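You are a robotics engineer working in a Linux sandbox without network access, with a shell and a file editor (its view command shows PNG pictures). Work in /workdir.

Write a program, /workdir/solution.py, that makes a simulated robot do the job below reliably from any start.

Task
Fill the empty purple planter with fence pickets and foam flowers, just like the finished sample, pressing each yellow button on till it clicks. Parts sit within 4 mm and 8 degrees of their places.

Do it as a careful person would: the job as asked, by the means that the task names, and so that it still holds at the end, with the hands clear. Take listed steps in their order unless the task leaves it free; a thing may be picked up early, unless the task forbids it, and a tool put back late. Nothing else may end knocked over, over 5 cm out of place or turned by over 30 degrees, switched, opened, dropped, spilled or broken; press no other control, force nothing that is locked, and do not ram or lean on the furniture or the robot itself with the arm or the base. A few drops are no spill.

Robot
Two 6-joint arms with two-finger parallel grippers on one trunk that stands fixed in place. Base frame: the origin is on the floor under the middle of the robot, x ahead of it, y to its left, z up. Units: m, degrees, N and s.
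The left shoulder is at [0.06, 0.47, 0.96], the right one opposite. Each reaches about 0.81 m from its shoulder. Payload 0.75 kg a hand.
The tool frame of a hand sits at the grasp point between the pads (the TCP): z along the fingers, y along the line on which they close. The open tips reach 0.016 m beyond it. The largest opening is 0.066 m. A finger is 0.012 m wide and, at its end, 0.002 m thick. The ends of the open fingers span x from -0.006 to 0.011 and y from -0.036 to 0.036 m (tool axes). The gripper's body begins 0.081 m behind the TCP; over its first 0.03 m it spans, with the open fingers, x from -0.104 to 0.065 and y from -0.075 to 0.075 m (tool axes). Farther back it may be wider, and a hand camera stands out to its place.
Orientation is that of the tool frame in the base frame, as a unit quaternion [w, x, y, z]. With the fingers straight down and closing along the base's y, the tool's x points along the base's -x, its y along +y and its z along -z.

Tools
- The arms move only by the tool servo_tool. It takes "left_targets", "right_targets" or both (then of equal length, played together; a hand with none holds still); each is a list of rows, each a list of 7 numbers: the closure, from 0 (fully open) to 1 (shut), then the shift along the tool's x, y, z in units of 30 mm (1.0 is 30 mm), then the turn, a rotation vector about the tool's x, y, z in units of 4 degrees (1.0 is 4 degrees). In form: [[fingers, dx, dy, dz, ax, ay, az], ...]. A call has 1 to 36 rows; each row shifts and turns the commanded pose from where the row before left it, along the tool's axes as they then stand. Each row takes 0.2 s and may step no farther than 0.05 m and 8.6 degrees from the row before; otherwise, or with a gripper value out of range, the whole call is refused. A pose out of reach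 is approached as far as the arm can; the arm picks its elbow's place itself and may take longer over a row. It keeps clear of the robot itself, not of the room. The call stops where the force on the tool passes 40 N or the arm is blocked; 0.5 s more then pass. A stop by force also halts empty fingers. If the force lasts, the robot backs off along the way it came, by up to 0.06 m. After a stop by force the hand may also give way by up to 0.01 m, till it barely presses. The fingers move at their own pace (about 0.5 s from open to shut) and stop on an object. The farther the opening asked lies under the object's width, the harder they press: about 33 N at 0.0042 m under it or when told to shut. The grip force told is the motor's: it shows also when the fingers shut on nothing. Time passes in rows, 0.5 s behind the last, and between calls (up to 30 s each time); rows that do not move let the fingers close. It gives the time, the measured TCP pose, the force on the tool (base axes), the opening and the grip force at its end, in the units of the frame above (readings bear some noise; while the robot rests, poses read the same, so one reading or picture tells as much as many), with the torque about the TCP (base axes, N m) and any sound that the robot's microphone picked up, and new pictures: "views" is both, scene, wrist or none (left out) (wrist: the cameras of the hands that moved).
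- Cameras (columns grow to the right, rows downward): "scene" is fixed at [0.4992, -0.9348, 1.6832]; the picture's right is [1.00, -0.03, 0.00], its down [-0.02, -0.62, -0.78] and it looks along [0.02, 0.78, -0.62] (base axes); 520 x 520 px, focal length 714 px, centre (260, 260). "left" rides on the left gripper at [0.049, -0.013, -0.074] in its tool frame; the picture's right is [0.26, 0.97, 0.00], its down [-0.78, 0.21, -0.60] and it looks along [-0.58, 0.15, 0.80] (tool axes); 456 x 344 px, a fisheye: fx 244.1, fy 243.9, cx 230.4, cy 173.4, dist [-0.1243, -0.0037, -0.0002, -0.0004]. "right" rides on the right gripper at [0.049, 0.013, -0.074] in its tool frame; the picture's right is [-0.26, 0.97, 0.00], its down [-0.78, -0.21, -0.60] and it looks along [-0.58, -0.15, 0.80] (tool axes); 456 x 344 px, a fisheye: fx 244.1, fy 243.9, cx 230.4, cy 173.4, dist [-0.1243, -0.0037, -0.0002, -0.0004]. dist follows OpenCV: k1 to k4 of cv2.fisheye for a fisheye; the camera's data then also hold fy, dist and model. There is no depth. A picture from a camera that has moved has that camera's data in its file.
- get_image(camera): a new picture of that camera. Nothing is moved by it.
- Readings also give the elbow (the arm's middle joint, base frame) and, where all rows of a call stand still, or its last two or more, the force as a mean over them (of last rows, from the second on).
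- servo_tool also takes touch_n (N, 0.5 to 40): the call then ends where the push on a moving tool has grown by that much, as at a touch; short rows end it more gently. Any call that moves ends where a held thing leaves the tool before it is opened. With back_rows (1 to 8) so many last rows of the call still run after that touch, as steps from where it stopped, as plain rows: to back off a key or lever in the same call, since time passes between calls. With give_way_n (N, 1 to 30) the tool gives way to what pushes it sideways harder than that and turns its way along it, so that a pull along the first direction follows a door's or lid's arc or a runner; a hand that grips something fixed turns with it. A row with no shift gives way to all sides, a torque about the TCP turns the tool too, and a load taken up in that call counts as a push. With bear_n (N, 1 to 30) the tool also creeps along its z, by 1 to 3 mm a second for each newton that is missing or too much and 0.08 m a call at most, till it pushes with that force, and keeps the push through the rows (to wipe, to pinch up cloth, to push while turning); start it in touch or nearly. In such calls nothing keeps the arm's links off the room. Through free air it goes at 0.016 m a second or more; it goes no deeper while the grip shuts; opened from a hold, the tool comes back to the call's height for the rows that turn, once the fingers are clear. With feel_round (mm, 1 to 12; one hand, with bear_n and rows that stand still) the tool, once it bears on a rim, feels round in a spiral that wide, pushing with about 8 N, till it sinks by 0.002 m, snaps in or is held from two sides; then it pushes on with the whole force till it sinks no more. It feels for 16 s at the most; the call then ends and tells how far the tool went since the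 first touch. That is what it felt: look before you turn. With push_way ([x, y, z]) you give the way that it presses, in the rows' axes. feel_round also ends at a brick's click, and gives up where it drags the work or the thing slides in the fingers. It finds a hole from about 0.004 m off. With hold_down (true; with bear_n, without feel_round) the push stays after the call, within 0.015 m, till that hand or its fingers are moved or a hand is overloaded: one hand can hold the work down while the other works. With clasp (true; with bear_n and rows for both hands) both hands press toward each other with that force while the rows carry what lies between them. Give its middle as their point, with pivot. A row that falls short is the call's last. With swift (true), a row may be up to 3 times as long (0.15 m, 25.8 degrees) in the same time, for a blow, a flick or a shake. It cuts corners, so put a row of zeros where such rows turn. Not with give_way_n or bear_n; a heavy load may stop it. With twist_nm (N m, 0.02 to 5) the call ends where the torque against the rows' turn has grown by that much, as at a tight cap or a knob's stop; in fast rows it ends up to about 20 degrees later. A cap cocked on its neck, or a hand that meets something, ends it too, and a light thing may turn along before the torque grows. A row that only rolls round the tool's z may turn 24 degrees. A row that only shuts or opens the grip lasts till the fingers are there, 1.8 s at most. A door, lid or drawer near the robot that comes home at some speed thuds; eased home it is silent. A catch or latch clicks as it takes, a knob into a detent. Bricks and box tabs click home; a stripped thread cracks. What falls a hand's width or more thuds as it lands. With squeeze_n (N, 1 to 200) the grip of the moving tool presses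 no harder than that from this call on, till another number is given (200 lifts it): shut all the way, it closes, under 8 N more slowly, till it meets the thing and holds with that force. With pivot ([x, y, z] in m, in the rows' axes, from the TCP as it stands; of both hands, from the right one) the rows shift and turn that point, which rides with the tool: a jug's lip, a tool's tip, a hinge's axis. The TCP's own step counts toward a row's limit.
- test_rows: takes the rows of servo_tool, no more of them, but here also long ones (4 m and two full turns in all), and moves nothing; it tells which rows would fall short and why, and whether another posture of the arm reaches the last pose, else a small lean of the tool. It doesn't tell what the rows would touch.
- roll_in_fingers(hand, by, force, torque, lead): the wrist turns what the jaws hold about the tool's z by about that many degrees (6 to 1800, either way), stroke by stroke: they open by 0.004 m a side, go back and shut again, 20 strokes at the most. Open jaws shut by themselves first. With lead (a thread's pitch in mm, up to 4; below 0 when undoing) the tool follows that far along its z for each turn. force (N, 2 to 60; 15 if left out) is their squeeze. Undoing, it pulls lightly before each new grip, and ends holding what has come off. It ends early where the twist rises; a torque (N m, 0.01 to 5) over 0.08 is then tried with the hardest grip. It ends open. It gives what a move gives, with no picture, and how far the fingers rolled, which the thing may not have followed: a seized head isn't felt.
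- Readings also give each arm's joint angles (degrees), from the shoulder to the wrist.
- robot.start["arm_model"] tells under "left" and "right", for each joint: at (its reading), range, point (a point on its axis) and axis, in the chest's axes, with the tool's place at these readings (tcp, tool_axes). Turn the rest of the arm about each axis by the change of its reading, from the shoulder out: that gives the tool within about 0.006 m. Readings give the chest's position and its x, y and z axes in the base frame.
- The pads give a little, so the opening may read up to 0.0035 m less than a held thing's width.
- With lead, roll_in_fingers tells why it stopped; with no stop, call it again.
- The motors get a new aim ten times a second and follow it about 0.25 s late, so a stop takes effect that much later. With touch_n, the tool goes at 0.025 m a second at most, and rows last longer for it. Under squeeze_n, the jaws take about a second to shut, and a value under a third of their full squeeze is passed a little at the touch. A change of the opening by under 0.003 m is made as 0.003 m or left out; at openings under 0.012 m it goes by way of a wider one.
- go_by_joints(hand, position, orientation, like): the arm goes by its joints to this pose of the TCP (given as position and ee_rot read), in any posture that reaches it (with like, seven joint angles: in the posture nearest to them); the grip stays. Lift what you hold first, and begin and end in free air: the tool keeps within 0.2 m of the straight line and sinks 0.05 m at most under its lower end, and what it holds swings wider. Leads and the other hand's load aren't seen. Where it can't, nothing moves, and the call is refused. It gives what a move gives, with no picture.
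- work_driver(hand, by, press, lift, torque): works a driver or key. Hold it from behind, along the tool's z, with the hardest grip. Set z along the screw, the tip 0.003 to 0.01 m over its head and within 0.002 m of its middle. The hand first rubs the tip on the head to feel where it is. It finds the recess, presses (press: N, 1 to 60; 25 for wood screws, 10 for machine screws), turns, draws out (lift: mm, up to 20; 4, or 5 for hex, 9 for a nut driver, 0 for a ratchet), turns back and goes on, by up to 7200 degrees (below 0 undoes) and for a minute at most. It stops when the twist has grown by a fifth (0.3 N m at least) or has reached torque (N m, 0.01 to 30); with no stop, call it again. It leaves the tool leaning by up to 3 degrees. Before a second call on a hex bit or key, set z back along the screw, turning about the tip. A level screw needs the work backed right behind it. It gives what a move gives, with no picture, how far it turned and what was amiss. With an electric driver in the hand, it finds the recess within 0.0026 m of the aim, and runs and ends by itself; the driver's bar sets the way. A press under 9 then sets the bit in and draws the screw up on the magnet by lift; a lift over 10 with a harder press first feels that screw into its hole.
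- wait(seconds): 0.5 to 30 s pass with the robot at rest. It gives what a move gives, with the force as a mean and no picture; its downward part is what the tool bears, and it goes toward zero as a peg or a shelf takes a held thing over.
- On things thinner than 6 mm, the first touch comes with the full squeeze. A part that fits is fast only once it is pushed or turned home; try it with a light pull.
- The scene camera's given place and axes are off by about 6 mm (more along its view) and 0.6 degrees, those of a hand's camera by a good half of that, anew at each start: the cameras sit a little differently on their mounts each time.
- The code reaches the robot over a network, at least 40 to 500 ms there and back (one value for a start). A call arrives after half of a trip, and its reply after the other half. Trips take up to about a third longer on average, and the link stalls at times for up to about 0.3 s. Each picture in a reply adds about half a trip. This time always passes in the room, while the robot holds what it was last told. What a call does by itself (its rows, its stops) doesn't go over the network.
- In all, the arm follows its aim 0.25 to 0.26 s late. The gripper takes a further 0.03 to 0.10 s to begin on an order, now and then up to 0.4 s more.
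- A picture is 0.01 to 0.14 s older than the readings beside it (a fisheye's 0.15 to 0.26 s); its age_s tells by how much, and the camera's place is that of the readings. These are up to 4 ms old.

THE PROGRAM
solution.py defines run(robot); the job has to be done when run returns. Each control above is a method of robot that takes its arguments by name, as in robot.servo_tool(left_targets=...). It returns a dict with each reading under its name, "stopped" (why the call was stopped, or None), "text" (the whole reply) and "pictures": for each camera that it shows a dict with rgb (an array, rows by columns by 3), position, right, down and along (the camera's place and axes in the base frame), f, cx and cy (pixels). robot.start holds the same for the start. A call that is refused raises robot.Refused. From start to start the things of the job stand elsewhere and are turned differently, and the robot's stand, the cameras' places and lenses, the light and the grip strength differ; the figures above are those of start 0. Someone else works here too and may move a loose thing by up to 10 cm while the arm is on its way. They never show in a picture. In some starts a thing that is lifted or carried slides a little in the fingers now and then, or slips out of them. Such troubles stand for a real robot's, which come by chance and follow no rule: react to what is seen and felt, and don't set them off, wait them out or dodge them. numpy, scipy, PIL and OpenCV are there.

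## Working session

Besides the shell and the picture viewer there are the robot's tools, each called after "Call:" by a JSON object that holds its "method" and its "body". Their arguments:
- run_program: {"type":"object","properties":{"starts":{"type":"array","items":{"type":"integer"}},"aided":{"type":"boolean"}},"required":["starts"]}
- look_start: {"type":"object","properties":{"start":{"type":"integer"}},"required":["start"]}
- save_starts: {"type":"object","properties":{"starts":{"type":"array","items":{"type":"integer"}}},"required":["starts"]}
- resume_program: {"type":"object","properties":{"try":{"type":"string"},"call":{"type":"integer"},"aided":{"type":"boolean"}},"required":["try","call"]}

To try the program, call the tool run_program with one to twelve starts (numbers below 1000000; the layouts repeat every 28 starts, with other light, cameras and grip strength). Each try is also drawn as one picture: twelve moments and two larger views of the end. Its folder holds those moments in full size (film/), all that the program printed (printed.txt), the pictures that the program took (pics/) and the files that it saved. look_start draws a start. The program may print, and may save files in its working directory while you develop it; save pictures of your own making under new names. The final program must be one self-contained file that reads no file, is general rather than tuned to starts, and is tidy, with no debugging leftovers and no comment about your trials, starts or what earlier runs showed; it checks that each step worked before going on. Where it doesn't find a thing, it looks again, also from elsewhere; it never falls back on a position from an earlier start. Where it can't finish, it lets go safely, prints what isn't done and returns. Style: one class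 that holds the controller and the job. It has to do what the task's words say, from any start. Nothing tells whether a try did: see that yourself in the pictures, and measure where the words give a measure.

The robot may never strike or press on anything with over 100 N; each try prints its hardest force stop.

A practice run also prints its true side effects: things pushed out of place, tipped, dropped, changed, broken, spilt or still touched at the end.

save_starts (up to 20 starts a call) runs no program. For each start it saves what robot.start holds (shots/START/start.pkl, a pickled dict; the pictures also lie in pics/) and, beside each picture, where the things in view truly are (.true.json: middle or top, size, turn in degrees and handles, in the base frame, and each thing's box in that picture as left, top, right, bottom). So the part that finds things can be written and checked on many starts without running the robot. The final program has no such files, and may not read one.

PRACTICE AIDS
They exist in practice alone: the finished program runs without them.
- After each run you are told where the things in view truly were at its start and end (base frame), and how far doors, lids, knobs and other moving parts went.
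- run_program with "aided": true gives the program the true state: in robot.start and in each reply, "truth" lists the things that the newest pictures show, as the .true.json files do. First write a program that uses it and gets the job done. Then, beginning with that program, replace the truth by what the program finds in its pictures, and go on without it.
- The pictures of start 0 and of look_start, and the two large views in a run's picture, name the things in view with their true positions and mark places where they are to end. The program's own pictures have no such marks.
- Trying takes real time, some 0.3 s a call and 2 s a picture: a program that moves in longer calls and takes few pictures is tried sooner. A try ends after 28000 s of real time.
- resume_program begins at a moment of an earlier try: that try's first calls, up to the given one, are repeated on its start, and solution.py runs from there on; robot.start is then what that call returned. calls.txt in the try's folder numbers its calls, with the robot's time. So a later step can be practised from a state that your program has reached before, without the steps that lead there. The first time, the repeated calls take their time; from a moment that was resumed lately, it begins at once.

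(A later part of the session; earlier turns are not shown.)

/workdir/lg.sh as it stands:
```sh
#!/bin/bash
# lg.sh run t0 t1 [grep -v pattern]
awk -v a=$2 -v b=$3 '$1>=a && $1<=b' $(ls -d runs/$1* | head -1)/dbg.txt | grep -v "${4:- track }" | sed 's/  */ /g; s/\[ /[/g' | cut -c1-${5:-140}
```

```bash
cd /workdir; sed -n 1,330p src/50_skills.py
```

```text
    # ------------------------------------------------------------ finding a part closely

    def part_prior(self, view, part):
        """The covariance of a part's pose as seen in a view, and poses to start a search from."""
        pose = self.pose_of(part)
        origin, axes = pose[:3, 3], pose[:3, :3]
        yaw = 0.1 if part.kind == "button" else 12  # a button's turn doesn't show
        if part.carrier in HANDS:  # it may have slid or swung between the pads
            arm, tool = self.arms[part.carrier], self.tool(part.carrier)
            pad = apply(tool, arm.grasp.pad)
            prior = spread((1.5, 0.35, 1.5), 0.1 if part.kind == "button" else (1.2, 4, 2), tool[:3, :3], origin - pad)
            if part.kind in STICKS:  # mostly along itself
                along = np.c_[np.cross(tool[:3, 1], axes[:, 2]), tool[:3, 1], axes[:, 2]]
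                prior = spread((0.6 if arm.sighted else 1.2, 0.6, 1.8), (2.5, 4, 2.5), along, origin - pad)
            shifts = grid(6, 1, 6, step=1) @ tool[:3, :3].T
            if part.kind == "button" and arm.sighted:  # its weight or a push slides it
                along = np.c_[unit(np.cross(tool[:3, 1], UP)), tool[:3, 1], UP]
                prior, shifts = spread((0.15, 0.35, 1.5), 0.1, along), grid(0, 1, 7, step=1) @ along.T
            elif part.kind == "button":  # it is too small to tell its distance by its size
                ray = unit(origin - view.pose[:3, 3])
                shifts = shifts[abs(shifts @ ray) < 0.5]
                prior[:3, :3] = np.linalg.inv(np.linalg.inv(prior[:3, :3]) + 15 * np.outer(ray, ray))
            swings = np.r_[-60:-20:4, -20:20:2, 20:61:4] if part.kind in STICKS else np.zeros(1)
            starts = turned(pose, swings[:, None] * DEG * tool[:3, 1], pad)
            if part.kind in STICKS and not arm.sighted:  # nor need it be quite square to them
                lean = 2 * DEG * np.cross(axes[:, 2], tool[:3, 1])
                starts = [*starts, *(turned(start, side * lean, pad) for start in starts[16:25] for side in (-1, 1))]
            return prior, starts, shifts
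        if part.carrier is None and is_propped(part.kind, pose):
            middle = apply(pose, PARTS[part.kind][0] / 2 * UP)
            return spread((5, 5, 2), 3, lever=origin - middle), [pose], grid(9, 9, 0, step=1.5)
        if part.carrier is None:
            yaws = range(-30, 30, 10) if part.kind in BLOSSOMS else range(-12, 13, 4) if part.kind in STICKS else [0]
            middle = apply(pose, PARTS[part.kind][0] / 2 * UP)
            return (spread((8, 8, 1.2), (0.7, 0.7, yaw), lever=origin - middle),
                    turned(pose, np.array(yaws)[:, None] * DEG * UP, middle), grid(21, 21, 0, step=1.5))
        rack = self.rack_of(part)
        jacobian = self.sensitivity(view, rack)[1]
        lever = np.eye(6)
        lever[:3, 3:] = np.cross(np.eye(3), origin - self.pose_of(rack)[:3, 3]).T
        doubt = lever @ jacobian @ self.cov @ jacobian.T @ lever.T
        if not part.sunk:  # on a stem
            return spread((1.5, 1.5, 1.2), (3, 3, 0.8 * yaw)) + doubt, [pose], grid(6, 6, 0, step=1)
        mouth = apply(pose, 0.7 * part.sunk * UP)
        leans = grid(12, 0, 0, step=1.5) if part.kind in PICKETS else grid(6, 6, 0, step=2)
        starts = turned(pose, leans * DEG @ axes.T, mouth)
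        return spread((0.5, 0.5, 0.5), (2.5, 2.5, 2), lever=origin - mouth) + doubt, starts, grid(2, 2, 0, step=1)

    def locate(self, view, part):
        """Refines a part's pose from a view. Returns how well it is seen: 0 if not, None if the view can't tell."""
        self.place_camera(view)
        prior, starts, shifts = self.part_prior(view, part)
        expected, screens = self.pose_of(part), self.screens(view, part)
        fits = [fit_edges(view, part.kind, expected, prior, screens, part.sunk, (4, 3, 2, 2))]
        if part.carrier in HANDS:  # most likely it hasn't moved in the fingers
            tightness = 150 if self.arms[part.carrier].sighted else 7
            fits.insert(0, fit_edges(view, part.kind, expected, prior / tightness, screens, part.sunk, (3, 2, 2)))
        found = max((best_shift(view, part.kind, start, shifts, screens, part.sunk) for start in starts),
                    key=lambda found: found.score - 0.002 * np.linalg.norm(found.pose[:3, 3] - expected[:3, 3]))
        fits.append(fit_edges(view, part.kind, found.pose, prior, screens, part.sunk, (4, 3, 2, 2), expected))
        most = max(fit.count for fit in fits)
        squareness = view.tool[:3, 1] * (part.carrier in HANDS) / (5 * DEG)  # the pads keep a part square to them
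        level = (part.carrier is None and part.kind not in STICKS) / 6  # and the table keeps it at its height
        merits = [fit.share * fit.count / (most + 1) + 0.3 * fit.foot - (fit.pose[:3, 2] @ squareness) ** 2
                  - (level * (fit.pose - expected)[2, 3]) ** 2 for fit in fits]
        least = 0.42 if part.kind == "button" else 0.5 if is_upright(expected) else 0.58
        least = 0.35 if part.carrier in HANDS else least
        fit = next((fit for fit, merit in zip(fits, merits) if merit > max(merits) - 0.1 and fit.share >= least), None)
        if fit and part.carrier in HANDS and part.kind in STICKS and not part.sunk:
            slip = np.linalg.norm(fit.pose[:3, 3] - expected[:3, 3]) > (1 if self.arms[part.carrier].sighted else 5)
            fit = None if slip and fit.foot < 0.5 and fit.share < 0.75 else fit  # too little to go by
        self.log[-1].setdefault("fits", []).append(fit or fits[0])  #DBG
        self.say("  locate", len(self.log) - 1, part.kind, "held" if part.carrier in HANDS else "", *["%s%.2f/%d/%.1f" % ("*" * (f is fit), f.share, f.count, f.foot) for f in fits], twist_between(self.pose_of(part), (fit or fits[0]).pose) * np.r_[1, 1, 1, [1 / DEG] * 3])  #DBG
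        if fit is None or fit.count < 8:
            return None if fits[0].count < 8 else 0
        if part.kind == "button" and part.carrier is None:  # half in the shade it may seem farther than the table
            ray = fit.pose[:3, 3] - view.pose[:3, 3]
            fit.pose = shifted(fit.pose, ray / ray[2] * max(TABLE - 0.5 - fit.pose[2, 3], 0))
        self.set_pose(part, fit.pose, part.carrier)
        if part.carrier in HANDS:
            self.arms[part.carrier].sighted |= fit.foot > 0.5 or part.kind not in STICKS
        return fit.count * (fit.share - 0.3)

    def lose(self, part):
        """Gives up the belief in where a part is, and in what rides on it. Returns the setback."""
        self.say("LOST", part.kind)  #DBG
        for rider in [other for other in self.parts if other.carrier is part]:
            self.lose(rider)
        part.last_seen = self.pose_of(part)[:3, 3]
        if part.carrier in HANDS:
            self.arms[part.carrier].held = None
        for goal in self.goals:
            if goal.part is part:
                goal.part = None
        part.carrier, part.x, part.pose, part.sunk = None, None, None, 0
        return Setback("the %s is not where it should be" % part.kind)

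    def check_hold(self, hand, view=None):
        """Makes sure that a hand still holds its part, and finds how it holds it. Returns how well it is seen."""
        arm = self.arms[hand]
        if arm.held is None:
            return None
        if arm.held.kind in BLOSSOMS:
            arm.held.sunk = int(np.clip(BLOSSOM_WIDTH - arm.opening, 0, 12))
        seen = self.locate(view or self.picture(hand), arm.held)
        if arm.opening < 1.5 and (not seen or arm.grasp.width > 5):
            raise self.lose(arm.held)
        return seen

    def is_there(self, hand, part):
        """Whether a part is where it is believed to be, as far as views from up to three sides can tell."""
        missed = False
        for turn in (0, 45, -45):
            seen = self.locate(self.look_at(hand, self.pose_of(part)[:3, 3], turn, self.rack_of(part)), part)
            if seen:
                return True
            missed |= seen is not None
        return not missed

    @staticmethod
    def rack_of(thing):
        """What bears a thing in the end: a rack, a hand or, as None, the table."""
        while thing is not None and thing not in HANDS and getattr(thing, "kind", None) not in RACKS:
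            thing = thing.carrier
        return thing

    def observe(self, hand, spot, held=True):
        """A picture that shows the rack under a spot, the held part and how they lie to each other."""
        rack, play = self.rack_of(spot), self.PLAY[hand]
        self.cov[play, play] += np.diag(0.5 * self.PLAY_SPREAD ** 2)
        if rack is not None:
            self.loosen(rack, 0.15, 0.08)
        view = self.picture(hand, rack)
        if held:
            self.check_hold(hand, view)
        if rack is not None and view.tracked[rack.name] is False:  #DBG
            self.say("NOTE rack not tracked")  #DBG
        return view

    def sight_rack(self, hand, spot, pose):
        """Goes to the tool pose that a function gives and makes sure of the rack under a spot."""
        rack = self.rack_of(spot)
        for _ in range(3):
            before = self.spot_pose(spot)
            self.travel(hand, pose())
            view = self.observe(hand, spot)
            if rack is not None and not view.tracked[rack.name]:
                self.find_rack(hand, rack)
            if np.linalg.norm(twist_between(before, self.spot_pose(spot))[:2]) < 25:
                return view
        raise Setback("the %s keeps moving" % rack.name)

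    def lookout(self, hand, goal, point):
        """A pose at the safe height over a tool pose, drawn back till the camera sees a point."""
        pose = self.ascent(hand, goal)[-1]
        x, _, z = apply(invert(pose), point) - self.arms[hand].mount[:3, 3]
        level = np.linalg.norm(pose[:2, 0])
        back = np.clip((x + 0.12 * z) / max(level - 0.12 * abs(pose[2, 0]), 0.4), 0, 120)
        return shifted(pose, back * unit(pose[:3, 0] * (1, 1, 0)))

    # ------------------------------------------------------------ picking up

    def pick(self, move):
        """Takes up a part, looking at it anew on the way down."""
        part, hand = move.part, move.hand
        part.pose = part.pose @ move.spin
        planned = self.pose_of(part)
        touch = apply(move.grasp.pose, move.grasp.pad)

        def aim():
            return within_reach(hand, self.pose_of(part) @ move.grasp.pose, apply(self.pose_of(part), touch))

        def sight(view):
            found = self.locate(view, part)
            moved = twist_between(planned, self.pose_of(part))
            if np.linalg.norm(moved[:2]) > 14 or abs(moved[5]) > 12 * DEG:
                raise Setback("the %s has moved" % part.kind, False)
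            return found

        self.grip(hand, move.grasp.opening)
        seen = sight(self.sight_rack(hand, part, lambda: self.lookout(hand, aim(), apply(self.pose_of(part), touch))))
        rise = bulk_of(part.kind, self.pose_of(part))[:, 2].max() + 20 - self.lowest_point(hand, aim())[2]
        if seen != 0 or part.sunk:
            self.travel(hand, shifted(aim(), rise * UP))
            closer = sight(self.observe(hand, part))
            seen = seen if closer is None else closer
        if not seen and not part.sunk:  # in a rack the fingers will tell
            self.ghosts.append((part.kind, apply(planned, PARTS[part.kind][0] / 2 * UP)[:2]))
            raise self.lose(part)
        self.require(self.glide(hand, shifted(aim(), rise * UP)))
        self.settle(hand, move.grasp.pad, apply(self.pose_of(part), touch) + rise * UP, 1.2, 3)
        self.require(self.glide(hand, shifted(aim(), 3 * UP), step=8, still=1))
        sight(self.observe(hand, part))
        miss = self.settle(hand, move.grasp.pad, apply(self.pose_of(part), touch), 0.9, 8, slack=1)
        self.say("  at grasp", miss)  #DBG
        if miss > 4:
            raise Setback("the fingers don't get to the %s" % part.kind)
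        self.grip(hand, 0, squeeze_n=6 if part.kind in BLOSSOMS else 200)
        self.say("  opening", self.arms[hand].opening)  #DBG
        self.take(hand, part, move.grasp)

    def take(self, hand, part, grasp):
        """Books a part as held, centred between the pads, and lifts it clear."""
        arm, pose = self.arms[hand], self.pose_of(part)
        hole = self.station(part.carrier, part.x) if part.sunk else None
        touch = apply(grasp.pose, grasp.pad)
        between = apply(invert(self.tool(hand)) @ pose, touch) * (1, 0, 1)
        arm.held, arm.grasp, arm.sighted = part, grasp, False
        part.carrier, part.x, part.sunk = hand, None, 0
        part.pose = frame(grasp.pose[:3, :3].T, between - grasp.pose[:3, :3].T @ touch)
        if hole:
            self.draw_out(hand, hole)
        else:
            self.glide(hand, shifted(self.tool(hand), 26 * UP), step=8, still=1)
            self.check_hold(hand)

    def draw_out(self, hand, hole):
        """Lifts the held stick out of a hole. If the rack comes along, it is set down again and the stick loosened."""
        part, rack = self.arms[hand].held, hole.carrier
        for attempt in range(4):
            pose = self.pose_of(part)
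            upright = np.cross(pose[:3, 2], UP)
            ease = np.linalg.norm(upright) if attempt else min(np.linalg.norm(upright) - 4 * DEG, 4 * DEG)
            if ease > DEG:  # a stick jams if it leans as far as it can
                self.say("NOTE eased", ease / DEG)  #DBG
                self.glide(hand, turned(self.tool(hand), ease * unit(upright), apply(pose, hole.sunk / 2 * UP)), step=4)
            start = self.tool(hand)
            self.glide(hand, shifted(start, (hole.sunk + 4) * unit(self.pose_of(part)[:3, 2] + UP)), step=4)
            self.glide(hand, shifted(self.tool(hand), 26 * UP), step=8, still=1)
            view = self.picture(hand)
            found = view.tracked[rack.name]
            if found or not (found is False and attempt == 0 or self.hangs_on(view, part, hole)):
                break
            self.say("NOTE hangs on")  #DBG
            self.glide(hand, shifted(start, (hole.sunk + 4) * UP), step=3)
            foot = part.pose[:3, 3]
            self.probe(hand, foot, apply(start, foot) + hole.sunk * UP, hole.sunk - 2, 10, leeway=2)
            self.loosen(rack, 6, 3)
        else:
            self.let_go(hand, hole)
            raise Setback("the %s jams in the %s" % (part.kind, rack.name))
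        self.check_hold(hand, view)

    def hangs_on(self, view, part, hole):
        """Whether a view shows the rack still hanging, by that hole, on a lifted stick."""
        pose, screens = self.pose_of(part), self.screens(view)
        raised = shifted(self.pose_of(hole.carrier), pose[:3, 3] - self.spot_pose(hole)[:3, 3])
        mouth = apply(pose, hole.sunk * UP)
        for sag in np.arange(4) * 5 * DEG:
            start = turned(raised, sag * unit(np.cross(UP, raised[:3, 3] - mouth)), mouth)
            prior = spread(2.5, 4, lever=start[:3, 3] - mouth)
            fit = fit_edges(view, hole.carrier.kind, start, prior, screens, reaches=(7, 5, 3, 2))
            drop = mouth[2] - apply(fit.pose @ hole.pose, hole.sunk * UP)[2]
            self.say("  hangs", fit.share, fit.count, drop)  #DBG
            if fit.count >= 40 and fit.share > 0.5 and drop < 15:
                return True
        return False

    def holding_pose(self, hand, spot, spin):
        """The tool pose that brings the held part to a spot, if need be with a slight lean."""
        pose = self.spot_pose(spot) @ spin
        return within_reach(hand, pose @ invert(self.arms[hand].held.pose), pose[:3, 3])

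    def best_spins(self, hand, spots):
        """For each spot the cost and the turn of the held part that suits the arm best."""
        arm = self.arms[hand]
        option = Record(**{**vars(arm.grasp), "pose": invert(arm.held.pose)})
        for spot in spots:
            costs = self.grasp_costs(arm.held.kind, spot, [option], least_gap=-2.8, spare_reach=-4)
            costs = costs[HANDS.index(hand), 0]
            self.say("  spin", np.argmin(costs), costs.min())  #DBG
            yield costs.min(), spins_of(arm.held.kind)[np.argmin(costs)]

    def probe(self, hand, point, mouth, depth, firm, leeway=0.3, gentle=5):
        """Steps a point of the tool down through a mouth till it is at that depth, stalls or clicks.

        Just above the mouth it goes on only within the leeway of its way and pushes gently; below it firmly.
        Returns how deep the point has come."""
        arm, arc, clicks = self.arms[hand], self.arc(hand, point), self.clicks
        give = np.sum((mouth - SHOULDERS[hand])[:2] ** 2) / SHOULDER_STIFFNESS  # mm per newton
        force, patience, middle = 0.0, 10, arm.middle
        for _ in range(45):
            here = apply(self.tool(hand), point)
            height, stalled = here[2] - mouth[2], force * give > 1.5
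            if height < -depth or self.clicks > clicks:
                break
            if height < -1.2 and max(force, arm.force[2] - 4) > firm:
                break
            if height >= -1.2 and force * max(give, 0.8) > gentle + max(height, 0):
                break
            off = np.linalg.norm(self.metric(hand, point, 0) @ (here - mouth))
            if patience and not stalled and 0.9 < height < 4.5 and off > leeway:
                patience, step = patience - 1, 0
                reply = self.inch(hand, point, mouth + max(height, 2.5) * arc, 0.2)
            else:
                step = max(2, 3.5 * give) if stalled and height < -1.2 else 2 if height > -5 else 3
                beside = (arc - UP) * (max(height, 0) - step if stalled else max(height - step, -0.5))
                reply = self.inch(hand, point, mouth + (height - step) * UP + beside, 0.45)
            gained = here[2] - apply(self.tool(hand), point)[2]
            if step:
                force = max(step - gained, 0) / give + force * (gained < min(step / 2, 1.2))
            middle = arm.middle if force < 1 and height > 0 else middle
            self.say("   probe", apply(self.tool(hand), point) - mouth, "off %.2f step %.1f force %.1f" % (np.linalg.norm(self.metric(hand, point, 0) @ (apply(self.tool(hand), point) - mouth)), step, force), arm.force)  #DBG
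            if reply["stopped"]:
                break
        arm.middle = middle
        return mouth[2] - apply(self.tool(hand), point)[2]

    def holds_still(self, hand, view, sunk):
        """Whether the held stick, with its foot in a hole, has neither slid nor swung between the pads."""
        arm, part = self.arms[hand], self.arms[hand].held
        before, part.sunk = part.pose, sunk
        self.check_hold(hand, view)
        change, part.sunk = invert(before) @ part.pose, 0
        pad = apply(invert(before), arm.grasp.pad)
        self.say("   still", (apply(change, pad) - pad)[2], np.arccos(min(change[2, 2], 1)) / DEG)  #DBG
        if (apply(change, pad) - pad)[2] > 3 or change[2, 2] < np.cos(12 * DEG):
            return False
        part.pose = before
        return True

    def seat(self, hand, spot, spin):
        """Sets the held stick into a hole or slot, feeling for it where sight isn't enough."""
        arm = self.arms[hand]
        part, camera = arm.held, arm.mount[:3, 3]
        farther = 0.0  # how much farther from the camera the foot is than it seems; a touch tells

        def mouth():
            return apply(self.spot_pose(spot), spot.sunk * UP)
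```

```bash
cd /workdir; ./lg.sh 051_start325 288 500 | cut -c1-170 | grep -v "probe" | head -90; python3 tr.py 051_start325 220 330 "short stem,red blossom,button" | head -5; cat tr.py
```

```text
290 locate 204 button held *0.78/32/0.2 0.76/33/0.2 0.76/33/0.2 [0. -0. 0.02 -0. 0. 0. ]
294 refind 0.72 0.63 202 [0.08 0.28 -0.25]
294 locate 206 button held *0.84/32/1.0 0.85/33/1.0 0.85/33/1.0 [-0. -0. -0.01 -0. -0. -0. ]
294 NOTE rack not tracked
294 locate 206 red blossom 0.12/98/0.0 0.05/98/0.0 [1.56 0.18 1.86 -2.35 -4.93 7.14]
297 refind 0.74 0.67 158 [0.58 0.07 -0.89]
297 locate 208 button held *0.81/32/1.0 0.82/33/1.0 0.82/33/1.0 [-0. -0. -0.04 -0. -0. 0. ]
297 NOTE rack not tracked
297 locate 208 red blossom 0.04/67/0.0 0.06/67/0.0 [-0.31 -1.97 -0.21 0.11 0.01 -0.62]
300 locate 210 button held *0.84/32/1.0 0.91/33/1.0 0.91/33/1.0 [-0. -0. 0.01 -0. -0. 0. ]
300 locate 210 red blossom 0.08/60/0.0 0.08/60/0.0 [1.13 -0.3 0.66 1.22 0.25 -2.3 ]
302 locate 212 button held *0.81/32/1.0 0.85/33/1.0 0.85/33/1.0 [-0. 0. -0.02 -0. -0. 0. ]
302 locate 212 red blossom 0.12/48/0.0 0.27/48/0.0 [1.55 1.7 1.37 1.11 1.04 -6.95]
304 refind 0.75 0.66 143 [0.53 -0.19 -0.59]
304 locate 214 button held *0.73/33/1.0 0.64/33/1.0 0.64/33/1.0 [-0. -0. 0. -0. -0. -0.]
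304 NOTE rack not tracked
304 locate 214 red blossom 0.07/61/0.0 0.10/59/0.0 [0.92 1.72 0.75 -0.59 -1.17 9.34]
307 refind 0.74 0.68 154 [0.95 0. -0.93]
307 locate 216 button held *0.79/33/1.0 0.76/33/1.0 0.76/33/1.0 [-0. -0. 0.01 -0. -0. -0. ]
307 NOTE rack not tracked
307 locate 216 red blossom 0.02/55/0.0 0.09/58/0.0 [-0.01 0.18 -0. -0.07 -0.01 0.44]
310 locate 218 button held *0.82/33/1.0 0.79/33/1.0 0.79/33/1.0 [-0. -0. -0.06 -0. -0. 0. ]
310 locate 218 red blossom 0.08/50/0.0 0.11/54/0.0 [0.46 1.09 0.41 -0.16 -0.62 0.81]
312 refind 0.77 0.69 127 [1.06 -0.25 -1.11]
312 locate 220 button held *0.70/33/1.0 0.69/32/1.0 0.69/32/1.0 [0. 0. -0.08 -0. 0. -0. ]
312 NOTE rack not tracked
312 locate 220 red blossom 0.13/54/0.0 0.07/58/0.0 [-0.92 0.42 -0.46 -0.74 -0.31 16.9 ]
315 refind 0.77 0.7 135 [0.81 -0.19 -0.52]
315 locate 222 button held *0.82/33/1.0 0.82/33/1.0 0.82/33/1.0 [0. 0. -0.04 -0. 0. -0. ]
315 NOTE rack not tracked
315 locate 222 red blossom 0.06/53/0.0 0.06/50/0.0 [-0.25 -2.6 -0.11 0.57 -0.15 4.89]
318 locate 224 button held *0.70/33/1.0 0.70/33/1.0 0.70/33/1.0 [0. 0. 0.05 -0. 0. -0. ]
318 locate 224 red blossom 0.06/47/0.0 0.08/48/0.0 [-0. 0.39 0.01 -0.16 0.39 2.1 ]
321 locate 226 red blossom 0.00/40/0.0 0.00/40/0.0 [0. 0. 0. 0. 0. 0.]
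324 locate 228 red blossom 0.00/40/0.0 0.00/40/0.0 [0. 0. 0. 0. 0. -0.]
329 locate 230 red blossom 0.00/40/0.0 0.00/40/0.0 [0. 0. 0. 0. 0. 0.]
329 LOST red blossom
329 SETBACK the red blossom is not where it should be
329 NOTE set free [359.4 -43.84 785.29] 35.0 4.0
331 >> heard: thud, thud stopped in row 3 (left hand): the held thing left the tool; the commanded pose is now the measured one
331 LOST button
348 propped red blossom [498.38 53.19 828. ] [506.14 58.55 834.63] [0.52 -0.64 0.57]
348 propped red blossom [498.38 44.19 810. ] [495.12 43.18 807.58] [0.05 -0.91 0.42]
348 propped red blossom [489.38 56.19 846. ] [489.77 57.55 848.92] [0.53 -0.63 0.57]
348 propped red blossom [480.38 44.19 828. ] [482.07 42.98 830.09] [0.27 -0.95 0.18]
348 propped red blossom [504.38 68.19 840. ] [504.38 68.19 840. ] [0.58 -0.56 0.59]
348 locate 242 red blossom 0.00/51/0.0 0.00/51/0.0 [0. 0. 0. 0. 0. 0.]
348 locate 242 red blossom 0.00/48/0.0 0.00/48/0.0 [0. 0. 0. 0. 0. 0.]
348 locate 242 red blossom 0.02/62/0.0 0.02/62/0.0 [0.26 0.74 0.03 -0.33 0.08 4.63]
348 locate 242 red blossom 0.04/49/0.0 0.08/49/0.0 [0.48 -0.88 0.23 0.94 0.29 -7.26]
348 locate 242 red blossom 0.00/51/0.0 0.00/51/0.0 [0. 0. 0. 0. 0. 0.]
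348 search red blossom [473.87 134.16 834. ] 0 0.51
348 locate 242 red blossom 0.53/36/0.0 0.53/36/0.0 [0.21 -0.4 0.07 0.05 0.6 0.62]
348 locate 242 red blossom 0.24/34/0.0 0.29/35/0.0 [0.48 2.58 -1.04 -6.31 -3.76 1.28]
348 locate 242 red blossom 0.29/41/0.0 0.31/42/0.0 [1.34 0.39 0.05 -0.54 0.39 0.87]
348 locate 242 red blossom 0.21/33/0.0 0.22/27/0.0 [2.3 1.06 0.41 1.1 1.11 0.19]
348 locate 242 red blossom 0.00/0/0.0 0.57/7/0.0 [0. 0. 0. 0. 0. 0.]
348 search red blossom [506.14 58.55 834.63] 0 82.03
348 locate 242 red blossom 0.22/36/0.0 0.20/35/0.0 [-1.81 -0.72 0.69 2.94 -0.18 -1.92]
348 locate 242 red blossom 0.15/34/0.0 0.32/34/0.0 [-0.29 2.94 -0.61 -0.9 0.1 0.12]
348 locate 242 red blossom 0.17/29/0.0 0.16/25/0.0 [0.73 -2.08 0.07 -2.11 -0.31 -0.21]
348 locate 242 red blossom 0.30/10/0.0 0.22/9/0.0 [-1.32 -0.99 -0.03 0.67 0.55 1.35]
348 locate 242 red blossom 0.17/35/0.0 *0.65/23/0.0 [5.74 8.81 0.49 -1.24 1.99 0.83]
348 search red blossom [500.97 52.03 808.14] 8.1 86.36
348 locate 242 red blossom 0.56/36/0.0 *0.58/36/0.0 [0.25 -0.08 0. 0.01 -0.12 -0.13]
348 locate 242 red blossom 0.20/35/0.0 0.24/37/0.0 [-1.99 2.33 -0.94 -3.29 -3.13 0.37]
348 locate 242 red blossom 0.34/32/0.0 0.39/38/0.0 [0.54 -1.15 0.18 0.57 0.55 0.26]
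348 locate 242 red blossom 0.21/24/0.0 0.18/22/0.0 [-2.08 -1.01 -0.24 0.16 -0.26 0.26]
348 locate 242 red blossom 0.50/10/0.0 0.56/9/0.0 [-0.41 0.56 0.01 1.04 0.24 1.09]
348 search red blossom [490.01 57.47 848.93] 10.2 78.29
348 locate 242 red blossom 0.20/40/0.0 0.12/40/0.0 [3.12 -1.63 -0.11 0.51 0.85 1.5 ]
348 locate 242 red blossom 0.10/40/0.0 0.25/40/0.0 [0.61 0.18 0.15 0.43 -0.59 -0.9 ]
348 locate 242 red blossom 0.26/19/0.0 0.21/19/0.0 [2.51 -0.1 0.22 0.81 -0.41 0.29]
348 locate 242 red blossom 0.57/7/0.0 0.00/0/0.0 [0.54 -0.56 0.12 -0.32 0.18 0.08]
348 locate 242 red blossom 0.34/35/0.0 0.34/35/0.0 [-0.26 0.8 0.22 3.85 0.38 -4.28]
348 search red blossom [482.07 42.98 830.09] 0 91.53
348 locate 242 red blossom 0.37/38/0.0 *0.59/37/0.0 [1.88 -4.39 0.73 1.89 -1.35 -2.73]
348 locate 242 red blossom 0.23/35/0.0 0.14/35/0.0 [0.87 3.37 -0.71 -1.64 -1.22 1.25]
348 locate 242 red blossom 0.26/42/0.0 0.19/42/0.0 [-0.61 -2.04 0.19 0.82 0.11 -0.58]
348 locate 242 red blossom 0.22/36/0.0 0.29/28/0.0 [0.89 0.69 0.1 1.26 1.26 1.97]
348 locate 242 red blossom 0.00/0/0.0 0.00/0/0.0 [0. 0. 0. 0. 0. 0.]
348 search red blossom [506.09 63.61 840.7 ] 10.9 77.37
348 FOUND red blossom [506.09 63.61 840.7 ] 54.44 None 6.0
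374 propped button [369.09 266.75 882. ] [367.14 268.21 881.84] [-0.35 0.63 0.69]
374 table button 620.0 -260.0 0.6675753
374 table button 328.0 -242.0 0.5808291
374 locate 253 button 0.00/0/0.0 0.00/0/0.0 [0. 0. 0. 0. 0. 0.]
374 locate 253 button 0.00/0/0.0 0.00/0/0.0 [0. 0. 0. 0. 0. 0.]
374 locate 253 button 0.00/0/0.0 0.00/0/0.0 [0. 0. 0. 0. 0. 0.]
374 locate 253 button 0.00/0/0.0 0.00/0/0.0 [0. 0. 0. 0. 0. 0.]
129 222 [467.7 138.2 878.2] [ 3. -3.  6.] 0.0145 
130 222 PIC ('flbu', [613, -255, 766], 127.0, 0) ('flbu', [472, 134, 860], 24.0, 6) ('flbu', [328, -233, 766], 31.0, 0)
131 223 [470.3 136.4 869. ] [-11.  12.   1.] 0.0145 
132 224 [471.6 135.5 873.5] [-8.  8. -2.] 0.0145 
133 224 PIC ('flbu', [613, -255, 766], 127.0, 0) ('flbu', [475, 132, 855], 24.0, 6) ('flbu', [328, -233, 766], 31.0, 0)
"""tr.py run t0 t1 words : truth of matching things at pictures, readings at moves"""
from dev import *
run=sorted(glob.glob('runs/%s*'%sys.argv[1]))[0];t0,t1=float(sys.argv[2]),float(sys.argv[3]);W=sys.argv[4].split(',')
L=pickle.load(open(run+'/log.pkl','rb'))
for n,o in enumerate(L):
    if not t0<=o['t']<=t1: continue
    h=o['hand']
    if 'view_pose' in o: print(n,'%.0f'%o['t'],'PIC',*[(t['name'].split()[0][:2]+t['name'].split()[-1][:2],[int(round(c*1e3)) for c in t['centre']],t.get('yaw'),t.get('tilt')) for t in o.get('truth',[]) if any(w in t['name'] for w in W)])
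    elif len(sys.argv)<6: print(n,'%.0f'%o['t'],np.round(np.array(o[h+'_position'])*1e3,1),np.round(o[h+'_force']),o[h+'_opening'],(o['stopped'] or '')[:60])
```

```bash
cd /workdir; sed -n 330,600p src/50_skills.py
```

```text
            return apply(self.spot_pose(spot), spot.sunk * UP)

        def foot():
            return part.pose[:3, 3] + farther * unit(part.pose[:3, 3] - camera)

        def over(height):
            return shifted(self.holding_pose(hand, spot, spin), (spot.sunk + height) * UP)

        self.travel(hand, over(24))
        self.observe(hand, spot)
        for attempt in range(24):
            if attempt % 7 == 6:  # a fresh look, against another background
                self.travel(hand, self.lookout(hand, over(24), mouth()))
                arm.sighted, farther = False, farther / 2
                self.observe(hand, spot)
            self.approach(hand, over(20))
            self.observe(hand, spot)
            ahead = unit(self.tool(hand)[:3, 0] * (1, 1, 0))
            spiral = 0.4 * np.cos(2.4 * attempt) * ahead + 0.22 * np.sin(2.4 * attempt) * np.cross(UP, ahead)
            offset = np.sqrt(max(attempt - 2, 0)) * spiral
            miss = self.settle(hand, foot(), mouth() + offset + 6 * self.arc(hand, foot()), 0.9, 4)
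            self.observe(hand, spot, held=False)
            self.say("  attempt", attempt, miss, farther, offset)  #DBG
            if miss > 4:
                continue
            firm = min(11 + attempt / 4, 15)  # a harder push slides it between the pads
            entered = self.probe(hand, foot(), mouth() + offset, 7, firm) > 7 and arm.force[2] < firm + 1
            view = self.observe(hand, spot, held=False)
            entered = entered and self.holds_still(hand, view, 7)
            off = apply(self.tool(hand), foot()) - mouth()
            self.say("   contact", entered, off, off @ ahead, off @ np.cross(UP, ahead))  #DBG
            if entered and np.linalg.norm(off[:2]) < 7:
                if self.probe(hand, foot(), mouth() + 0.5 * off * (1, 1, 0), spot.sunk - 5, 19) > 10:
                    return
            elif not entered:  # a stall lower than expected may also be a jam in the hole
                sight = self.tool(hand)[:3, :3] @ unit(foot() - camera)
                farther = np.clip(farther - np.clip(0.8 * off[2], -1.5 if attempt < 2 else -0.7, 2.5) / sight[2], -5, 5)
            rise = mouth()[2] + 6 - self.pose_of(part)[2, 3]
            self.glide(hand, shifted(self.tool(hand), rise * UP), step=4, learn=False)
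        raise Setback("the %s doesn't go in" % part.kind)

    def let_go(self, hand, spot):
        """Opens the hand, books its part as being at a spot, and rises clear of it."""
        arm, part = self.arms[hand], self.arms[hand].held
        spins = self.spot_pose(spot) @ spins_of(part.kind)
        nearest = spins[np.argmax(np.einsum("nij,ij->n", spins[:, :3, :3], self.pose_of(part)[:3, :3]))]
        self.relax(hand)
        arm.held = None
        self.grip(hand, arm.grasp.opening)
        self.book(part, spot, nearest)
        self.rise_from(hand, part)

    def book(self, part, spot, pose):
        """Notes that a part is at a spot; on a flower it rides with the stem."""
        part.x, part.sunk = spot.x, spot.sunk
        self.set_pose(part, pose, self.stem_under(spot) or spot.carrier)
        if hasattr(spot, "below"):
            spot.part = part

    @staticmethod
    def stem_under(spot):
        below = getattr(spot, "below", None)
        return below and (below.below or below).part

    def rise_from(self, hand, part):
        tool = self.tool(hand)
        rise = bulk_of(part.kind, self.pose_of(part))[:, 2].max() + 22 - self.lowest_point(hand, tool)[2]
        self.glide(hand, shifted(tool, rise * UP), step=7, still=1)

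    def locate_pin(self, view, stem, blossom):
        """Refines how a stem leans from the pin in its blossom's eye."""
        if not self.locate(view, blossom):
            return False
        crown = self.pose_of(blossom)
        eye = frame(self.pose_of(stem)[:3, :3], apply(crown, PARTS[blossom.kind][0] * UP))
        screens = self.screens(view, stem, blossom)
        fit = fit_edges(view, "pin", eye, spread((0.8, 0.8, 0.2), 0.5), screens, reaches=(3, 2, 2))
        self.log[-1].setdefault("fits", []).append(fit)  #DBG
        self.say("  pin", fit.share, fit.count, fit.pose[:3, 3] - eye[:3, 3], eye[:3, 3] - apply(self.pose_of(stem), (PARTS[stem.kind][0] - 7) * UP))  #DBG
        pin, pose = (fit.pose if fit.share > 0.4 else eye)[:3, 3], self.pose_of(stem)
        mouth = apply(pose, 0.5 * stem.sunk * UP)
        self.set_pose(stem, turned(pose, np.cross(pose[:3, 2], unit(pin - mouth)), mouth), stem.carrier)
        self.set_pose(blossom, crown, stem)
        return fit.count > 0

    def thread(self, hand, goal, spin):
        """Lowers the held blossom onto its stem's pin, or presses the held button on till it clicks."""
        part, stem, clicks = self.arms[hand].held, self.stem_under(goal), self.clicks

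        def tip():
            return apply(self.pose_of(stem), PARTS[stem.kind][0] * UP)

        def over(height):
            tool = self.holding_pose(hand, goal, spin)
            return shifted(tool, tip() + height * UP - apply(tool, part.pose[:3, 3]))

        offsets = [(0, 0), (0, 0), (1.4, 0), (-1.4, 0), (0, 1.2), (0, -1.2), (2.4, 0), (-2.4, 0)]
        for attempt, offset in enumerate(offsets):
            for pose in self.pin_lookouts(hand, over, tip()):
                self.travel(hand, pose)
                view = self.observe(hand, goal)
                if self.locate_pin(view, stem, goal.below.part) if part.kind == "button" else self.locate(view, stem):
                    break
            else:
                if not self.is_there(hand, goal.below.part):
                    raise self.lose(goal.below.part)
            self.travel(hand, over(11))
            self.observe(hand, goal)
            base, shift = part.pose[:3, 3], self.tool(hand)[:3, :2] * [[1], [1], [0]] @ offset
            miss = self.settle(hand, base, tip() + shift + 6 * self.arc(hand, base), 0.9, 4)
            self.observe(hand, goal)
            self.say("  attempt", attempt, miss)  #DBG
            if miss > 4:
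                continue
            depth = self.probe(hand, base, tip() + shift, 4, 10, leeway=0.4, gentle=2.5 + attempt / 3)
            self.say("   contact", self.pose_of(part)[:3, 3] - tip())  #DBG
            if depth > 2.5:  # on the pin: the rest of the way sets the stem upright
                upright = self.spot_pose(goal)[:3, 3] * (1, 1, 0) + tip() * UP
                if part.kind in BLOSSOMS and self.probe(hand, base, upright, PIN - 3, 10) > 7:
                    return
                if part.kind == "button":
                    if self.clicks == clicks:
                        self.probe(hand, base, upright, 10.5 + attempt / 2, 14 + 2.5 * attempt)
                    if self.clicks > clicks:
                        self.relax(hand)
                        self.observe(hand, goal)
                        seat = self.spot_pose(goal)[:3, 3] * (1, 1, 0) + self.pose_of(part)[:3, 3] * UP
                        self.settle(hand, part.pose[:3, 3], seat, 1.0, 4, slack=0.5)
                        return
            if part.kind == "button" and depth < -1.3:  # an early touch: it is farther from the camera than it seems
                sight = unit(base - self.arms[hand].mount[:3, 3])
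                part.pose = shifted(part.pose, 0.7 * min(-depth, 2.5) * sight)
            self.glide(hand, shifted(self.tool(hand), (depth + 14) * UP), step=4, still=1, learn=False)
            if (self.check_hold(hand) or 0) < 3.5 and part.kind == "button":  # it has turned between the pads
                break
        raise Setback("the %s doesn't go on" % part.kind)

    def pin_lookouts(self, hand, over, tip):
        """Tool poses from which the camera sees a pin past the held part."""
        part, camera = self.arms[hand].held, self.arms[hand].mount[:3, 3]
        if part.kind == "button":
            yield over(22)
        start = self.ascent(hand, over(30))[-1]
        level = unit(start[:3, 0] * (1, 1, 0))
        for height, back in product((0, 20, 45), (0, -15, -30, 30, 50, 70)):
            pose = shifted(start, back * level + height * UP)
            view = Record(pose=pose @ self.arms[hand].mount)
            outline, = silhouettes(view, [apply(pose @ part.pose, np.vstack(pieces_of(part.kind)))])
            x, _, z = apply(invert(pose), tip - 20 * UP) - camera
            if (x < 0.03 * z and np.isfinite(posture_cost(joints_for(hand, pose)))
                    and not covered(view, outline, tip - np.outer((0, PIN), UP), 0.035).any()):
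                yield pose

    def place(self, hand, spot):
        """Puts the held part at a spot and checks that it stays there."""
        part = self.arms[hand].held

        def spin():
            (cost, turn), = self.best_spins(hand, [spot])
            if not np.isfinite(cost):
                raise Setback("the hand has no room", False)
            return turn

        self.sight_rack(hand, spot, lambda: self.lookout(hand, self.holding_pose(hand, spot, spin()),
                                                         apply(self.spot_pose(spot), spot.sunk * UP)))
        (self.lay_down if spot.carrier is None else self.seat if spot.sunk else self.thread)(hand, spot, spin())
        self.let_go(hand, spot)
        if not self.locate(self.observe(hand, spot), part) and not (part.kind == "button" and spot.carrier):
            if not self.is_there(hand, part):
                raise self.lose(part)

    def lean_of(self, goal):
        """How far to the side of its place the part in a goal is."""
        return (self.pose_of(goal.part) - self.spot_pose(goal))[:3, 3] * (1, 1, 0)

    def straighten(self, goal):
        """Stands a leaning flower up: the fingers close loosely around its button, at the place where that belongs."""
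        blossom, lean = goal.below.part, self.lean_of(goal.below)
        grasps = [Record(**{**vars(option), "opening": 38}) for option in grasps_of("button")]
        tools = spins_of("button")[None] @ np.array([option.pose for option in grasps])[:, None]
        along = (self.spot_pose(goal) @ tools)[..., :3, 1] @ unit(lean)
        costs = self.grasp_costs("button", goal, grasps) + 30 * (1 - along ** 2)
        side, option, turn = np.unravel_index(np.argmin(costs), costs.shape)
        hand, pad = HANDS[side], grasps[option].pad
        self.say("NOTE straighten", goal.x, lean, hand, option, along[option, turn], costs.min())  #DBG
        goal.nudges += 1
        if not np.isfinite(costs.min()):
            return

        def over(height):
            pose = shifted(self.spot_pose(goal) @ tools[option, turn], height * UP)
            return within_reach(hand, pose, apply(pose, pad))

        self.grip(hand, grasps[option].opening)
        self.sight_rack(hand, goal, lambda: over(22))
        self.settle(hand, pad, apply(over(20), pad), 1.2, 3)
        self.require(self.glide(hand, over(5), step=8, still=1))
        self.observe(hand, goal)
        if self.settle(hand, pad, apply(over(2), pad), 0.9, 8, slack=1) < 3:
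            self.say("  cage", apply(self.tool(hand), pad) - apply(over(2), pad))  #DBG
            self.grip(hand, grasps[option].width + 3, squeeze_n=6)
            self.picture(hand)  #DBG HOOK
            self.grip(hand, grasps[option].opening)
            self.set_pose(blossom, shifted(self.pose_of(blossom), -lean), blossom.carrier)
        self.rise_from(hand, goal.part)

    def lay_down(self, hand, spot, spin):
        self.travel(hand, shifted(self.holding_pose(hand, spot, spin), 12 * UP))
        self.observe(hand, spot)
        self.glide(hand, shifted(self.holding_pose(hand, spot, spin), 1.5 * UP), step=4, still=1)

    def stow(self, hand):
        """Puts a part that can't go to its goal wherever there is room for it."""
        kind = self.arms[hand].held.kind
        spots = [spot for spot in self.relay_spots(kind) if self.is_free(spot) and kind != "button"]
        costs = [cost + 12 * (spot.carrier is None) for spot, (cost, _) in zip(spots, self.best_spins(hand, spots))]
        for index in np.argsort(costs)[:3]:
            try:
                return self.place(hand, spots[index])
            except Setback:
                if self.arms[hand].held is None:
                    return
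        self.set_free(hand)

    def set_free(self, hand):
        """Lowers whatever a hand holds onto a free patch of the table and lets go of it there."""
        arm, options = self.arms[hand], []
        middle = apply(arm.held.pose, PARTS[arm.held.kind][0] / 2 * UP)
        balls = np.vstack([bulk_of(part.kind, self.pose_of(part)) for part in self.parts
                           if part.pose is not None and part is not arm.held])
        patches = self.free_patches(45) or self.free_patches(10)
        for patch, turn, tilt in product(patches, (0, -45, 45), (-34, -20, 0, 20, 35, 48, 56)):
            point = np.r_[patch, TABLE + 2]
            pose = frame(tool_rotation(np.arctan2(*(point - SHOULDERS[hand])[1::-1]) + turn * DEG, tilt * DEG))
            pose = shifted(pose, point - self.lowest_point(hand, pose))
            points = apply(pose, hand_points(arm.grasp.opening))
            gaps = gaps_to_hand(apply(invert(pose), balls[:, :3]), arm.grasp.opening) - balls[:, 3]
            gap = min(gaps.min(), points[:, 0].min() - 170,
                      *(gaps_to_rack(points, rack.kind, self.pose_of(rack)).min() for rack in self.racks.values()))
            slant = 0 if arm.held.kind in STICKS else np.arccos(np.clip((pose @ arm.held.pose)[2, 2], -1, 1)) / DEG
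            fall = apply(pose, middle)[2] / 4 + 0.7 * slant
            options.append((posture_cost(joints_for(hand, pose)) + crowding(gap - 8) + fall, pose))
        pose = min(options, key=lambda option: option[0])[1]
        self.say("NOTE set free", pose[:3, 3], np.arccos(-pose[2, 2]) / DEG, np.arccos((pose @ arm.held.pose)[2, 2]) / DEG)  #DBG
        self.travel(hand, shifted(pose, 10 * UP))
        self.picture(hand)
        self.glide(hand, pose, step=4, still=1)
        self.grip(hand, arm.grasp.opening)
        self.lose(arm.held)

    def tip_up(self, part):
        """Turns a fallen button toward upright: the hand leans one way to take it and the other to set it down."""
        lying, slant = part.pose, np.arccos(np.clip(part.pose[2, 2], -1, 1)) / DEG
        tilts = [slant + lean for lean in (-34, -25, -12, 0, 15)] + [lean - slant for lean in (46, 36, 25)]
        grasps = [grasp(0, tilt, (PAD_X, 14), 5, 17, abs(tilt - 7) / 3) for tilt in tilts]
        costs = self.grasp_costs(part.kind, part, grasps)
        if costs.min() > 80:  # it is hemmed in: any grasp will do to bring it into the open
            part.pose, grasps = frame(origin=apply(lying, 6 * UP) - 7.5 * UP), grasps_of(part.kind)
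            costs = self.grasp_costs(part.kind, part, grasps)
        side, option, turn = np.unravel_index(np.argmin(costs), costs.shape)
        chosen = Record(**vars(grasps[option]))
        chosen.pose, part.pose = invert(lying) @ part.pose @ spins_of(part.kind)[turn] @ chosen.pose, lying
        part.tips += 1
        self.say("NOTE tip up", slant, HANDS[side], option, len(grasps), costs.min())  #DBG
        if np.isfinite(costs.min()):
            try:
                self.pick(Record(part=part, hand=HANDS[side], grasp=chosen, spin=np.eye(4)))
                self.set_free(HANDS[side])
            except Setback as setback:
                self.say("SETBACK", setback.args[0])  #DBG
                print("Setback: %s." % setback.args[0])
```

```bash
cd /workdir; python3 tr.py 051_start325 220 335 "short stem,red blossom,button,planter" x | cut -c1-220; python3 show.py 051_start325 240 316 o=1 c=4 2>&1 | tail -3
```

```text
130 222 PIC ('dopl', [481, 77, 778], 112.0, 0) ('flbu', [613, -255, 766], 127.0, 0) ('flbu', [472, 134, 860], 24.0, 6) ('flbu', [328, -233, 766], 31.0, 0)
133 224 PIC ('dopl', [481, 77, 778], 112.0, 0) ('flbu', [613, -255, 766], 127.0, 0) ('flbu', [475, 132, 855], 24.0, 6) ('flbu', [328, -233, 766], 31.0, 0)
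154 242 PIC ('dopl', [481, 77, 778], 112.0, 0) ('flbu', [613, -255, 766], 127.0, 0) ('flbu', [475, 129, 861], 23.0, 7) ('flbu', [328, -233, 766], 31.0, 0)
156 245 PIC ('dopl', [481, 77, 778], 112.0, 0) ('flbu', [613, -255, 766], 127.0, 0) ('flbu', [475, 133, 871], 24.0, 6) ('flbu', [328, -233, 766], 31.0, 0)
158 249 PIC ('dopl', [481, 77, 778], 112.0, 0) ('flbu', [613, -255, 766], 127.0, 0) ('flbu', [477, 131, 859], 24.0, 6) ('flbu', [328, -233, 766], 31.0, 0)
163 252 PIC ('dopl', [481, 77, 778], 112.0, 0) ('flbu', [613, -255, 766], 127.0, 0) ('flbu', [479, 129, 857], 24.0, 6) ('flbu', [328, -233, 766], 31.0, 0)
175 263 PIC ('dopl', [481, 77, 778], 112.0, 0) ('flbu', [613, -255, 766], 127.0, 0) ('flbu', [480, 130, 865], 24.0, 6) ('flbu', [328, -233, 766], 31.0, 0)
177 266 PIC ('dopl', [481, 77, 778], 112.0, 0) ('flbu', [613, -255, 766], 127.0, 0) ('flbu', [477, 129, 871], 24.0, 7) ('flbu', [328, -233, 766], 31.0, 0)
179 269 PIC ('dopl', [481, 77, 778], 112.0, 0) ('flbu', [613, -255, 766], 127.0, 0) ('flbu', [474, 134, 860], 24.0, 7) ('flbu', [328, -233, 766], 31.0, 0)
182 271 PIC ('dopl', [481, 77, 778], 112.0, 0) ('flbu', [613, -255, 766], 127.0, 0) ('flbu', [473, 133, 854], 24.0, 6) ('flbu', [328, -233, 766], 31.0, 0)
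204 290 PIC ('dopl', [481, 77, 778], 112.0, 0) ('flbu', [613, -255, 766], 127.0, 0) ('flbu', [474, 130, 861], 22.0, 8) ('flbu', [328, -233, 766], 31.0, 0)
206 294 PIC ('dopl', [481, 77, 778], 112.0, 0) ('flbu', [613, -255, 766], 127.0, 0) ('flbu', [475, 133, 871], 24.0, 7) ('flbu', [328, -233, 766], 31.0, 0)
208 297 PIC ('dopl', [481, 77, 778], 112.0, 0) ('flbu', [613, -255, 766], 127.0, 0) ('flbu', [444, 135, 923], 24.0, 7) ('flbu', [328, -233, 766], 31.0, 0)
210 300 PIC ('dopl', [481, 77, 778], 112.0, 0) ('flbu', [613, -255, 766], 127.0, 0) ('flbu', [426, 138, 922], 23.0, 7) ('flbu', [328, -233, 766], 31.0, 0) ('sapl', [412, 349, 829], -117.0, 0)
212 302 PIC ('dopl', [481, 77, 778], 112.0, 0) ('flbu', [613, -255, 766], 127.0, 0) ('flbu', [405, 144, 922], 24.0, 7) ('flbu', [328, -233, 766], 31.0, 0) ('sapl', [412, 349, 829], -117.0, 0)
214 304 PIC ('dopl', [481, 77, 778], 112.0, 0) ('flbu', [613, -255, 766], 127.0, 0) ('flbu', [443, 138, 941], 24.0, 7) ('flbu', [328, -233, 766], 31.0, 0)
216 307 PIC ('dopl', [481, 77, 778], 112.0, 0) ('flbu', [613, -255, 766], 127.0, 0) ('flbu', [426, 139, 945], 24.0, 7) ('flbu', [328, -233, 766], 31.0, 0) ('sapl', [412, 349, 829], -117.0, 0)
218 310 PIC ('dopl', [481, 77, 778], 112.0, 0) ('flbu', [613, -255, 766], 127.0, 0) ('flbu', [404, 141, 945], 24.0, 7) ('flbu', [328, -233, 766], 31.0, 0) ('sapl', [412, 349, 829], -117.0, 0)
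220 312 PIC ('dopl', [481, 77, 778], 112.0, 0) ('flbu', [613, -255, 766], 127.0, 0) ('flbu', [443, 138, 966], 24.0, 7) ('flbu', [328, -233, 766], 31.0, 0)
222 315 PIC ('dopl', [481, 77, 778], 112.0, 0) ('flbu', [613, -255, 766], 127.0, 0) ('flbu', [423, 139, 969], 24.0, 8) ('flbu', [328, -233, 766], 31.0, 0) ('sapl', [412, 349, 829], -117.0, 0)
224 318 PIC ('dopl', [481, 77, 778], 112.0, 0) ('flbu', [613, -255, 766], 127.0, 0) ('flbu', [405, 143, 969], 24.0, 8) ('flbu', [328, -233, 766], 31.0, 0) ('sapl', [412, 349, 829], -117.0, 0)
226 321 PIC ('dopl', [481, 77, 778], 112.0, 0) ('flbu', [613, -255, 766], 127.0, 0) ('flbu', [449, 155, 975], -2.0, 33) ('flbu', [328, -233, 766], 31.0, 0)
228 324 PIC ('dopl', [481, 77, 778], 112.0, 0) ('flbu', [613, -255, 766], 127.0, 0) ('flbu', [442, 129, 976], 43.0, 33) ('flbu', [328, -233, 766], 31.0, 0)
230 329 PIC ('dopl', [481, 77, 778], 112.0, 0) ('flbu', [613, -255, 766], 127.0, 0) ('flbu', [470, 166, 976], -46.0, 33) ('flbu', [328, -233, 766], 31.0, 0)
12
```

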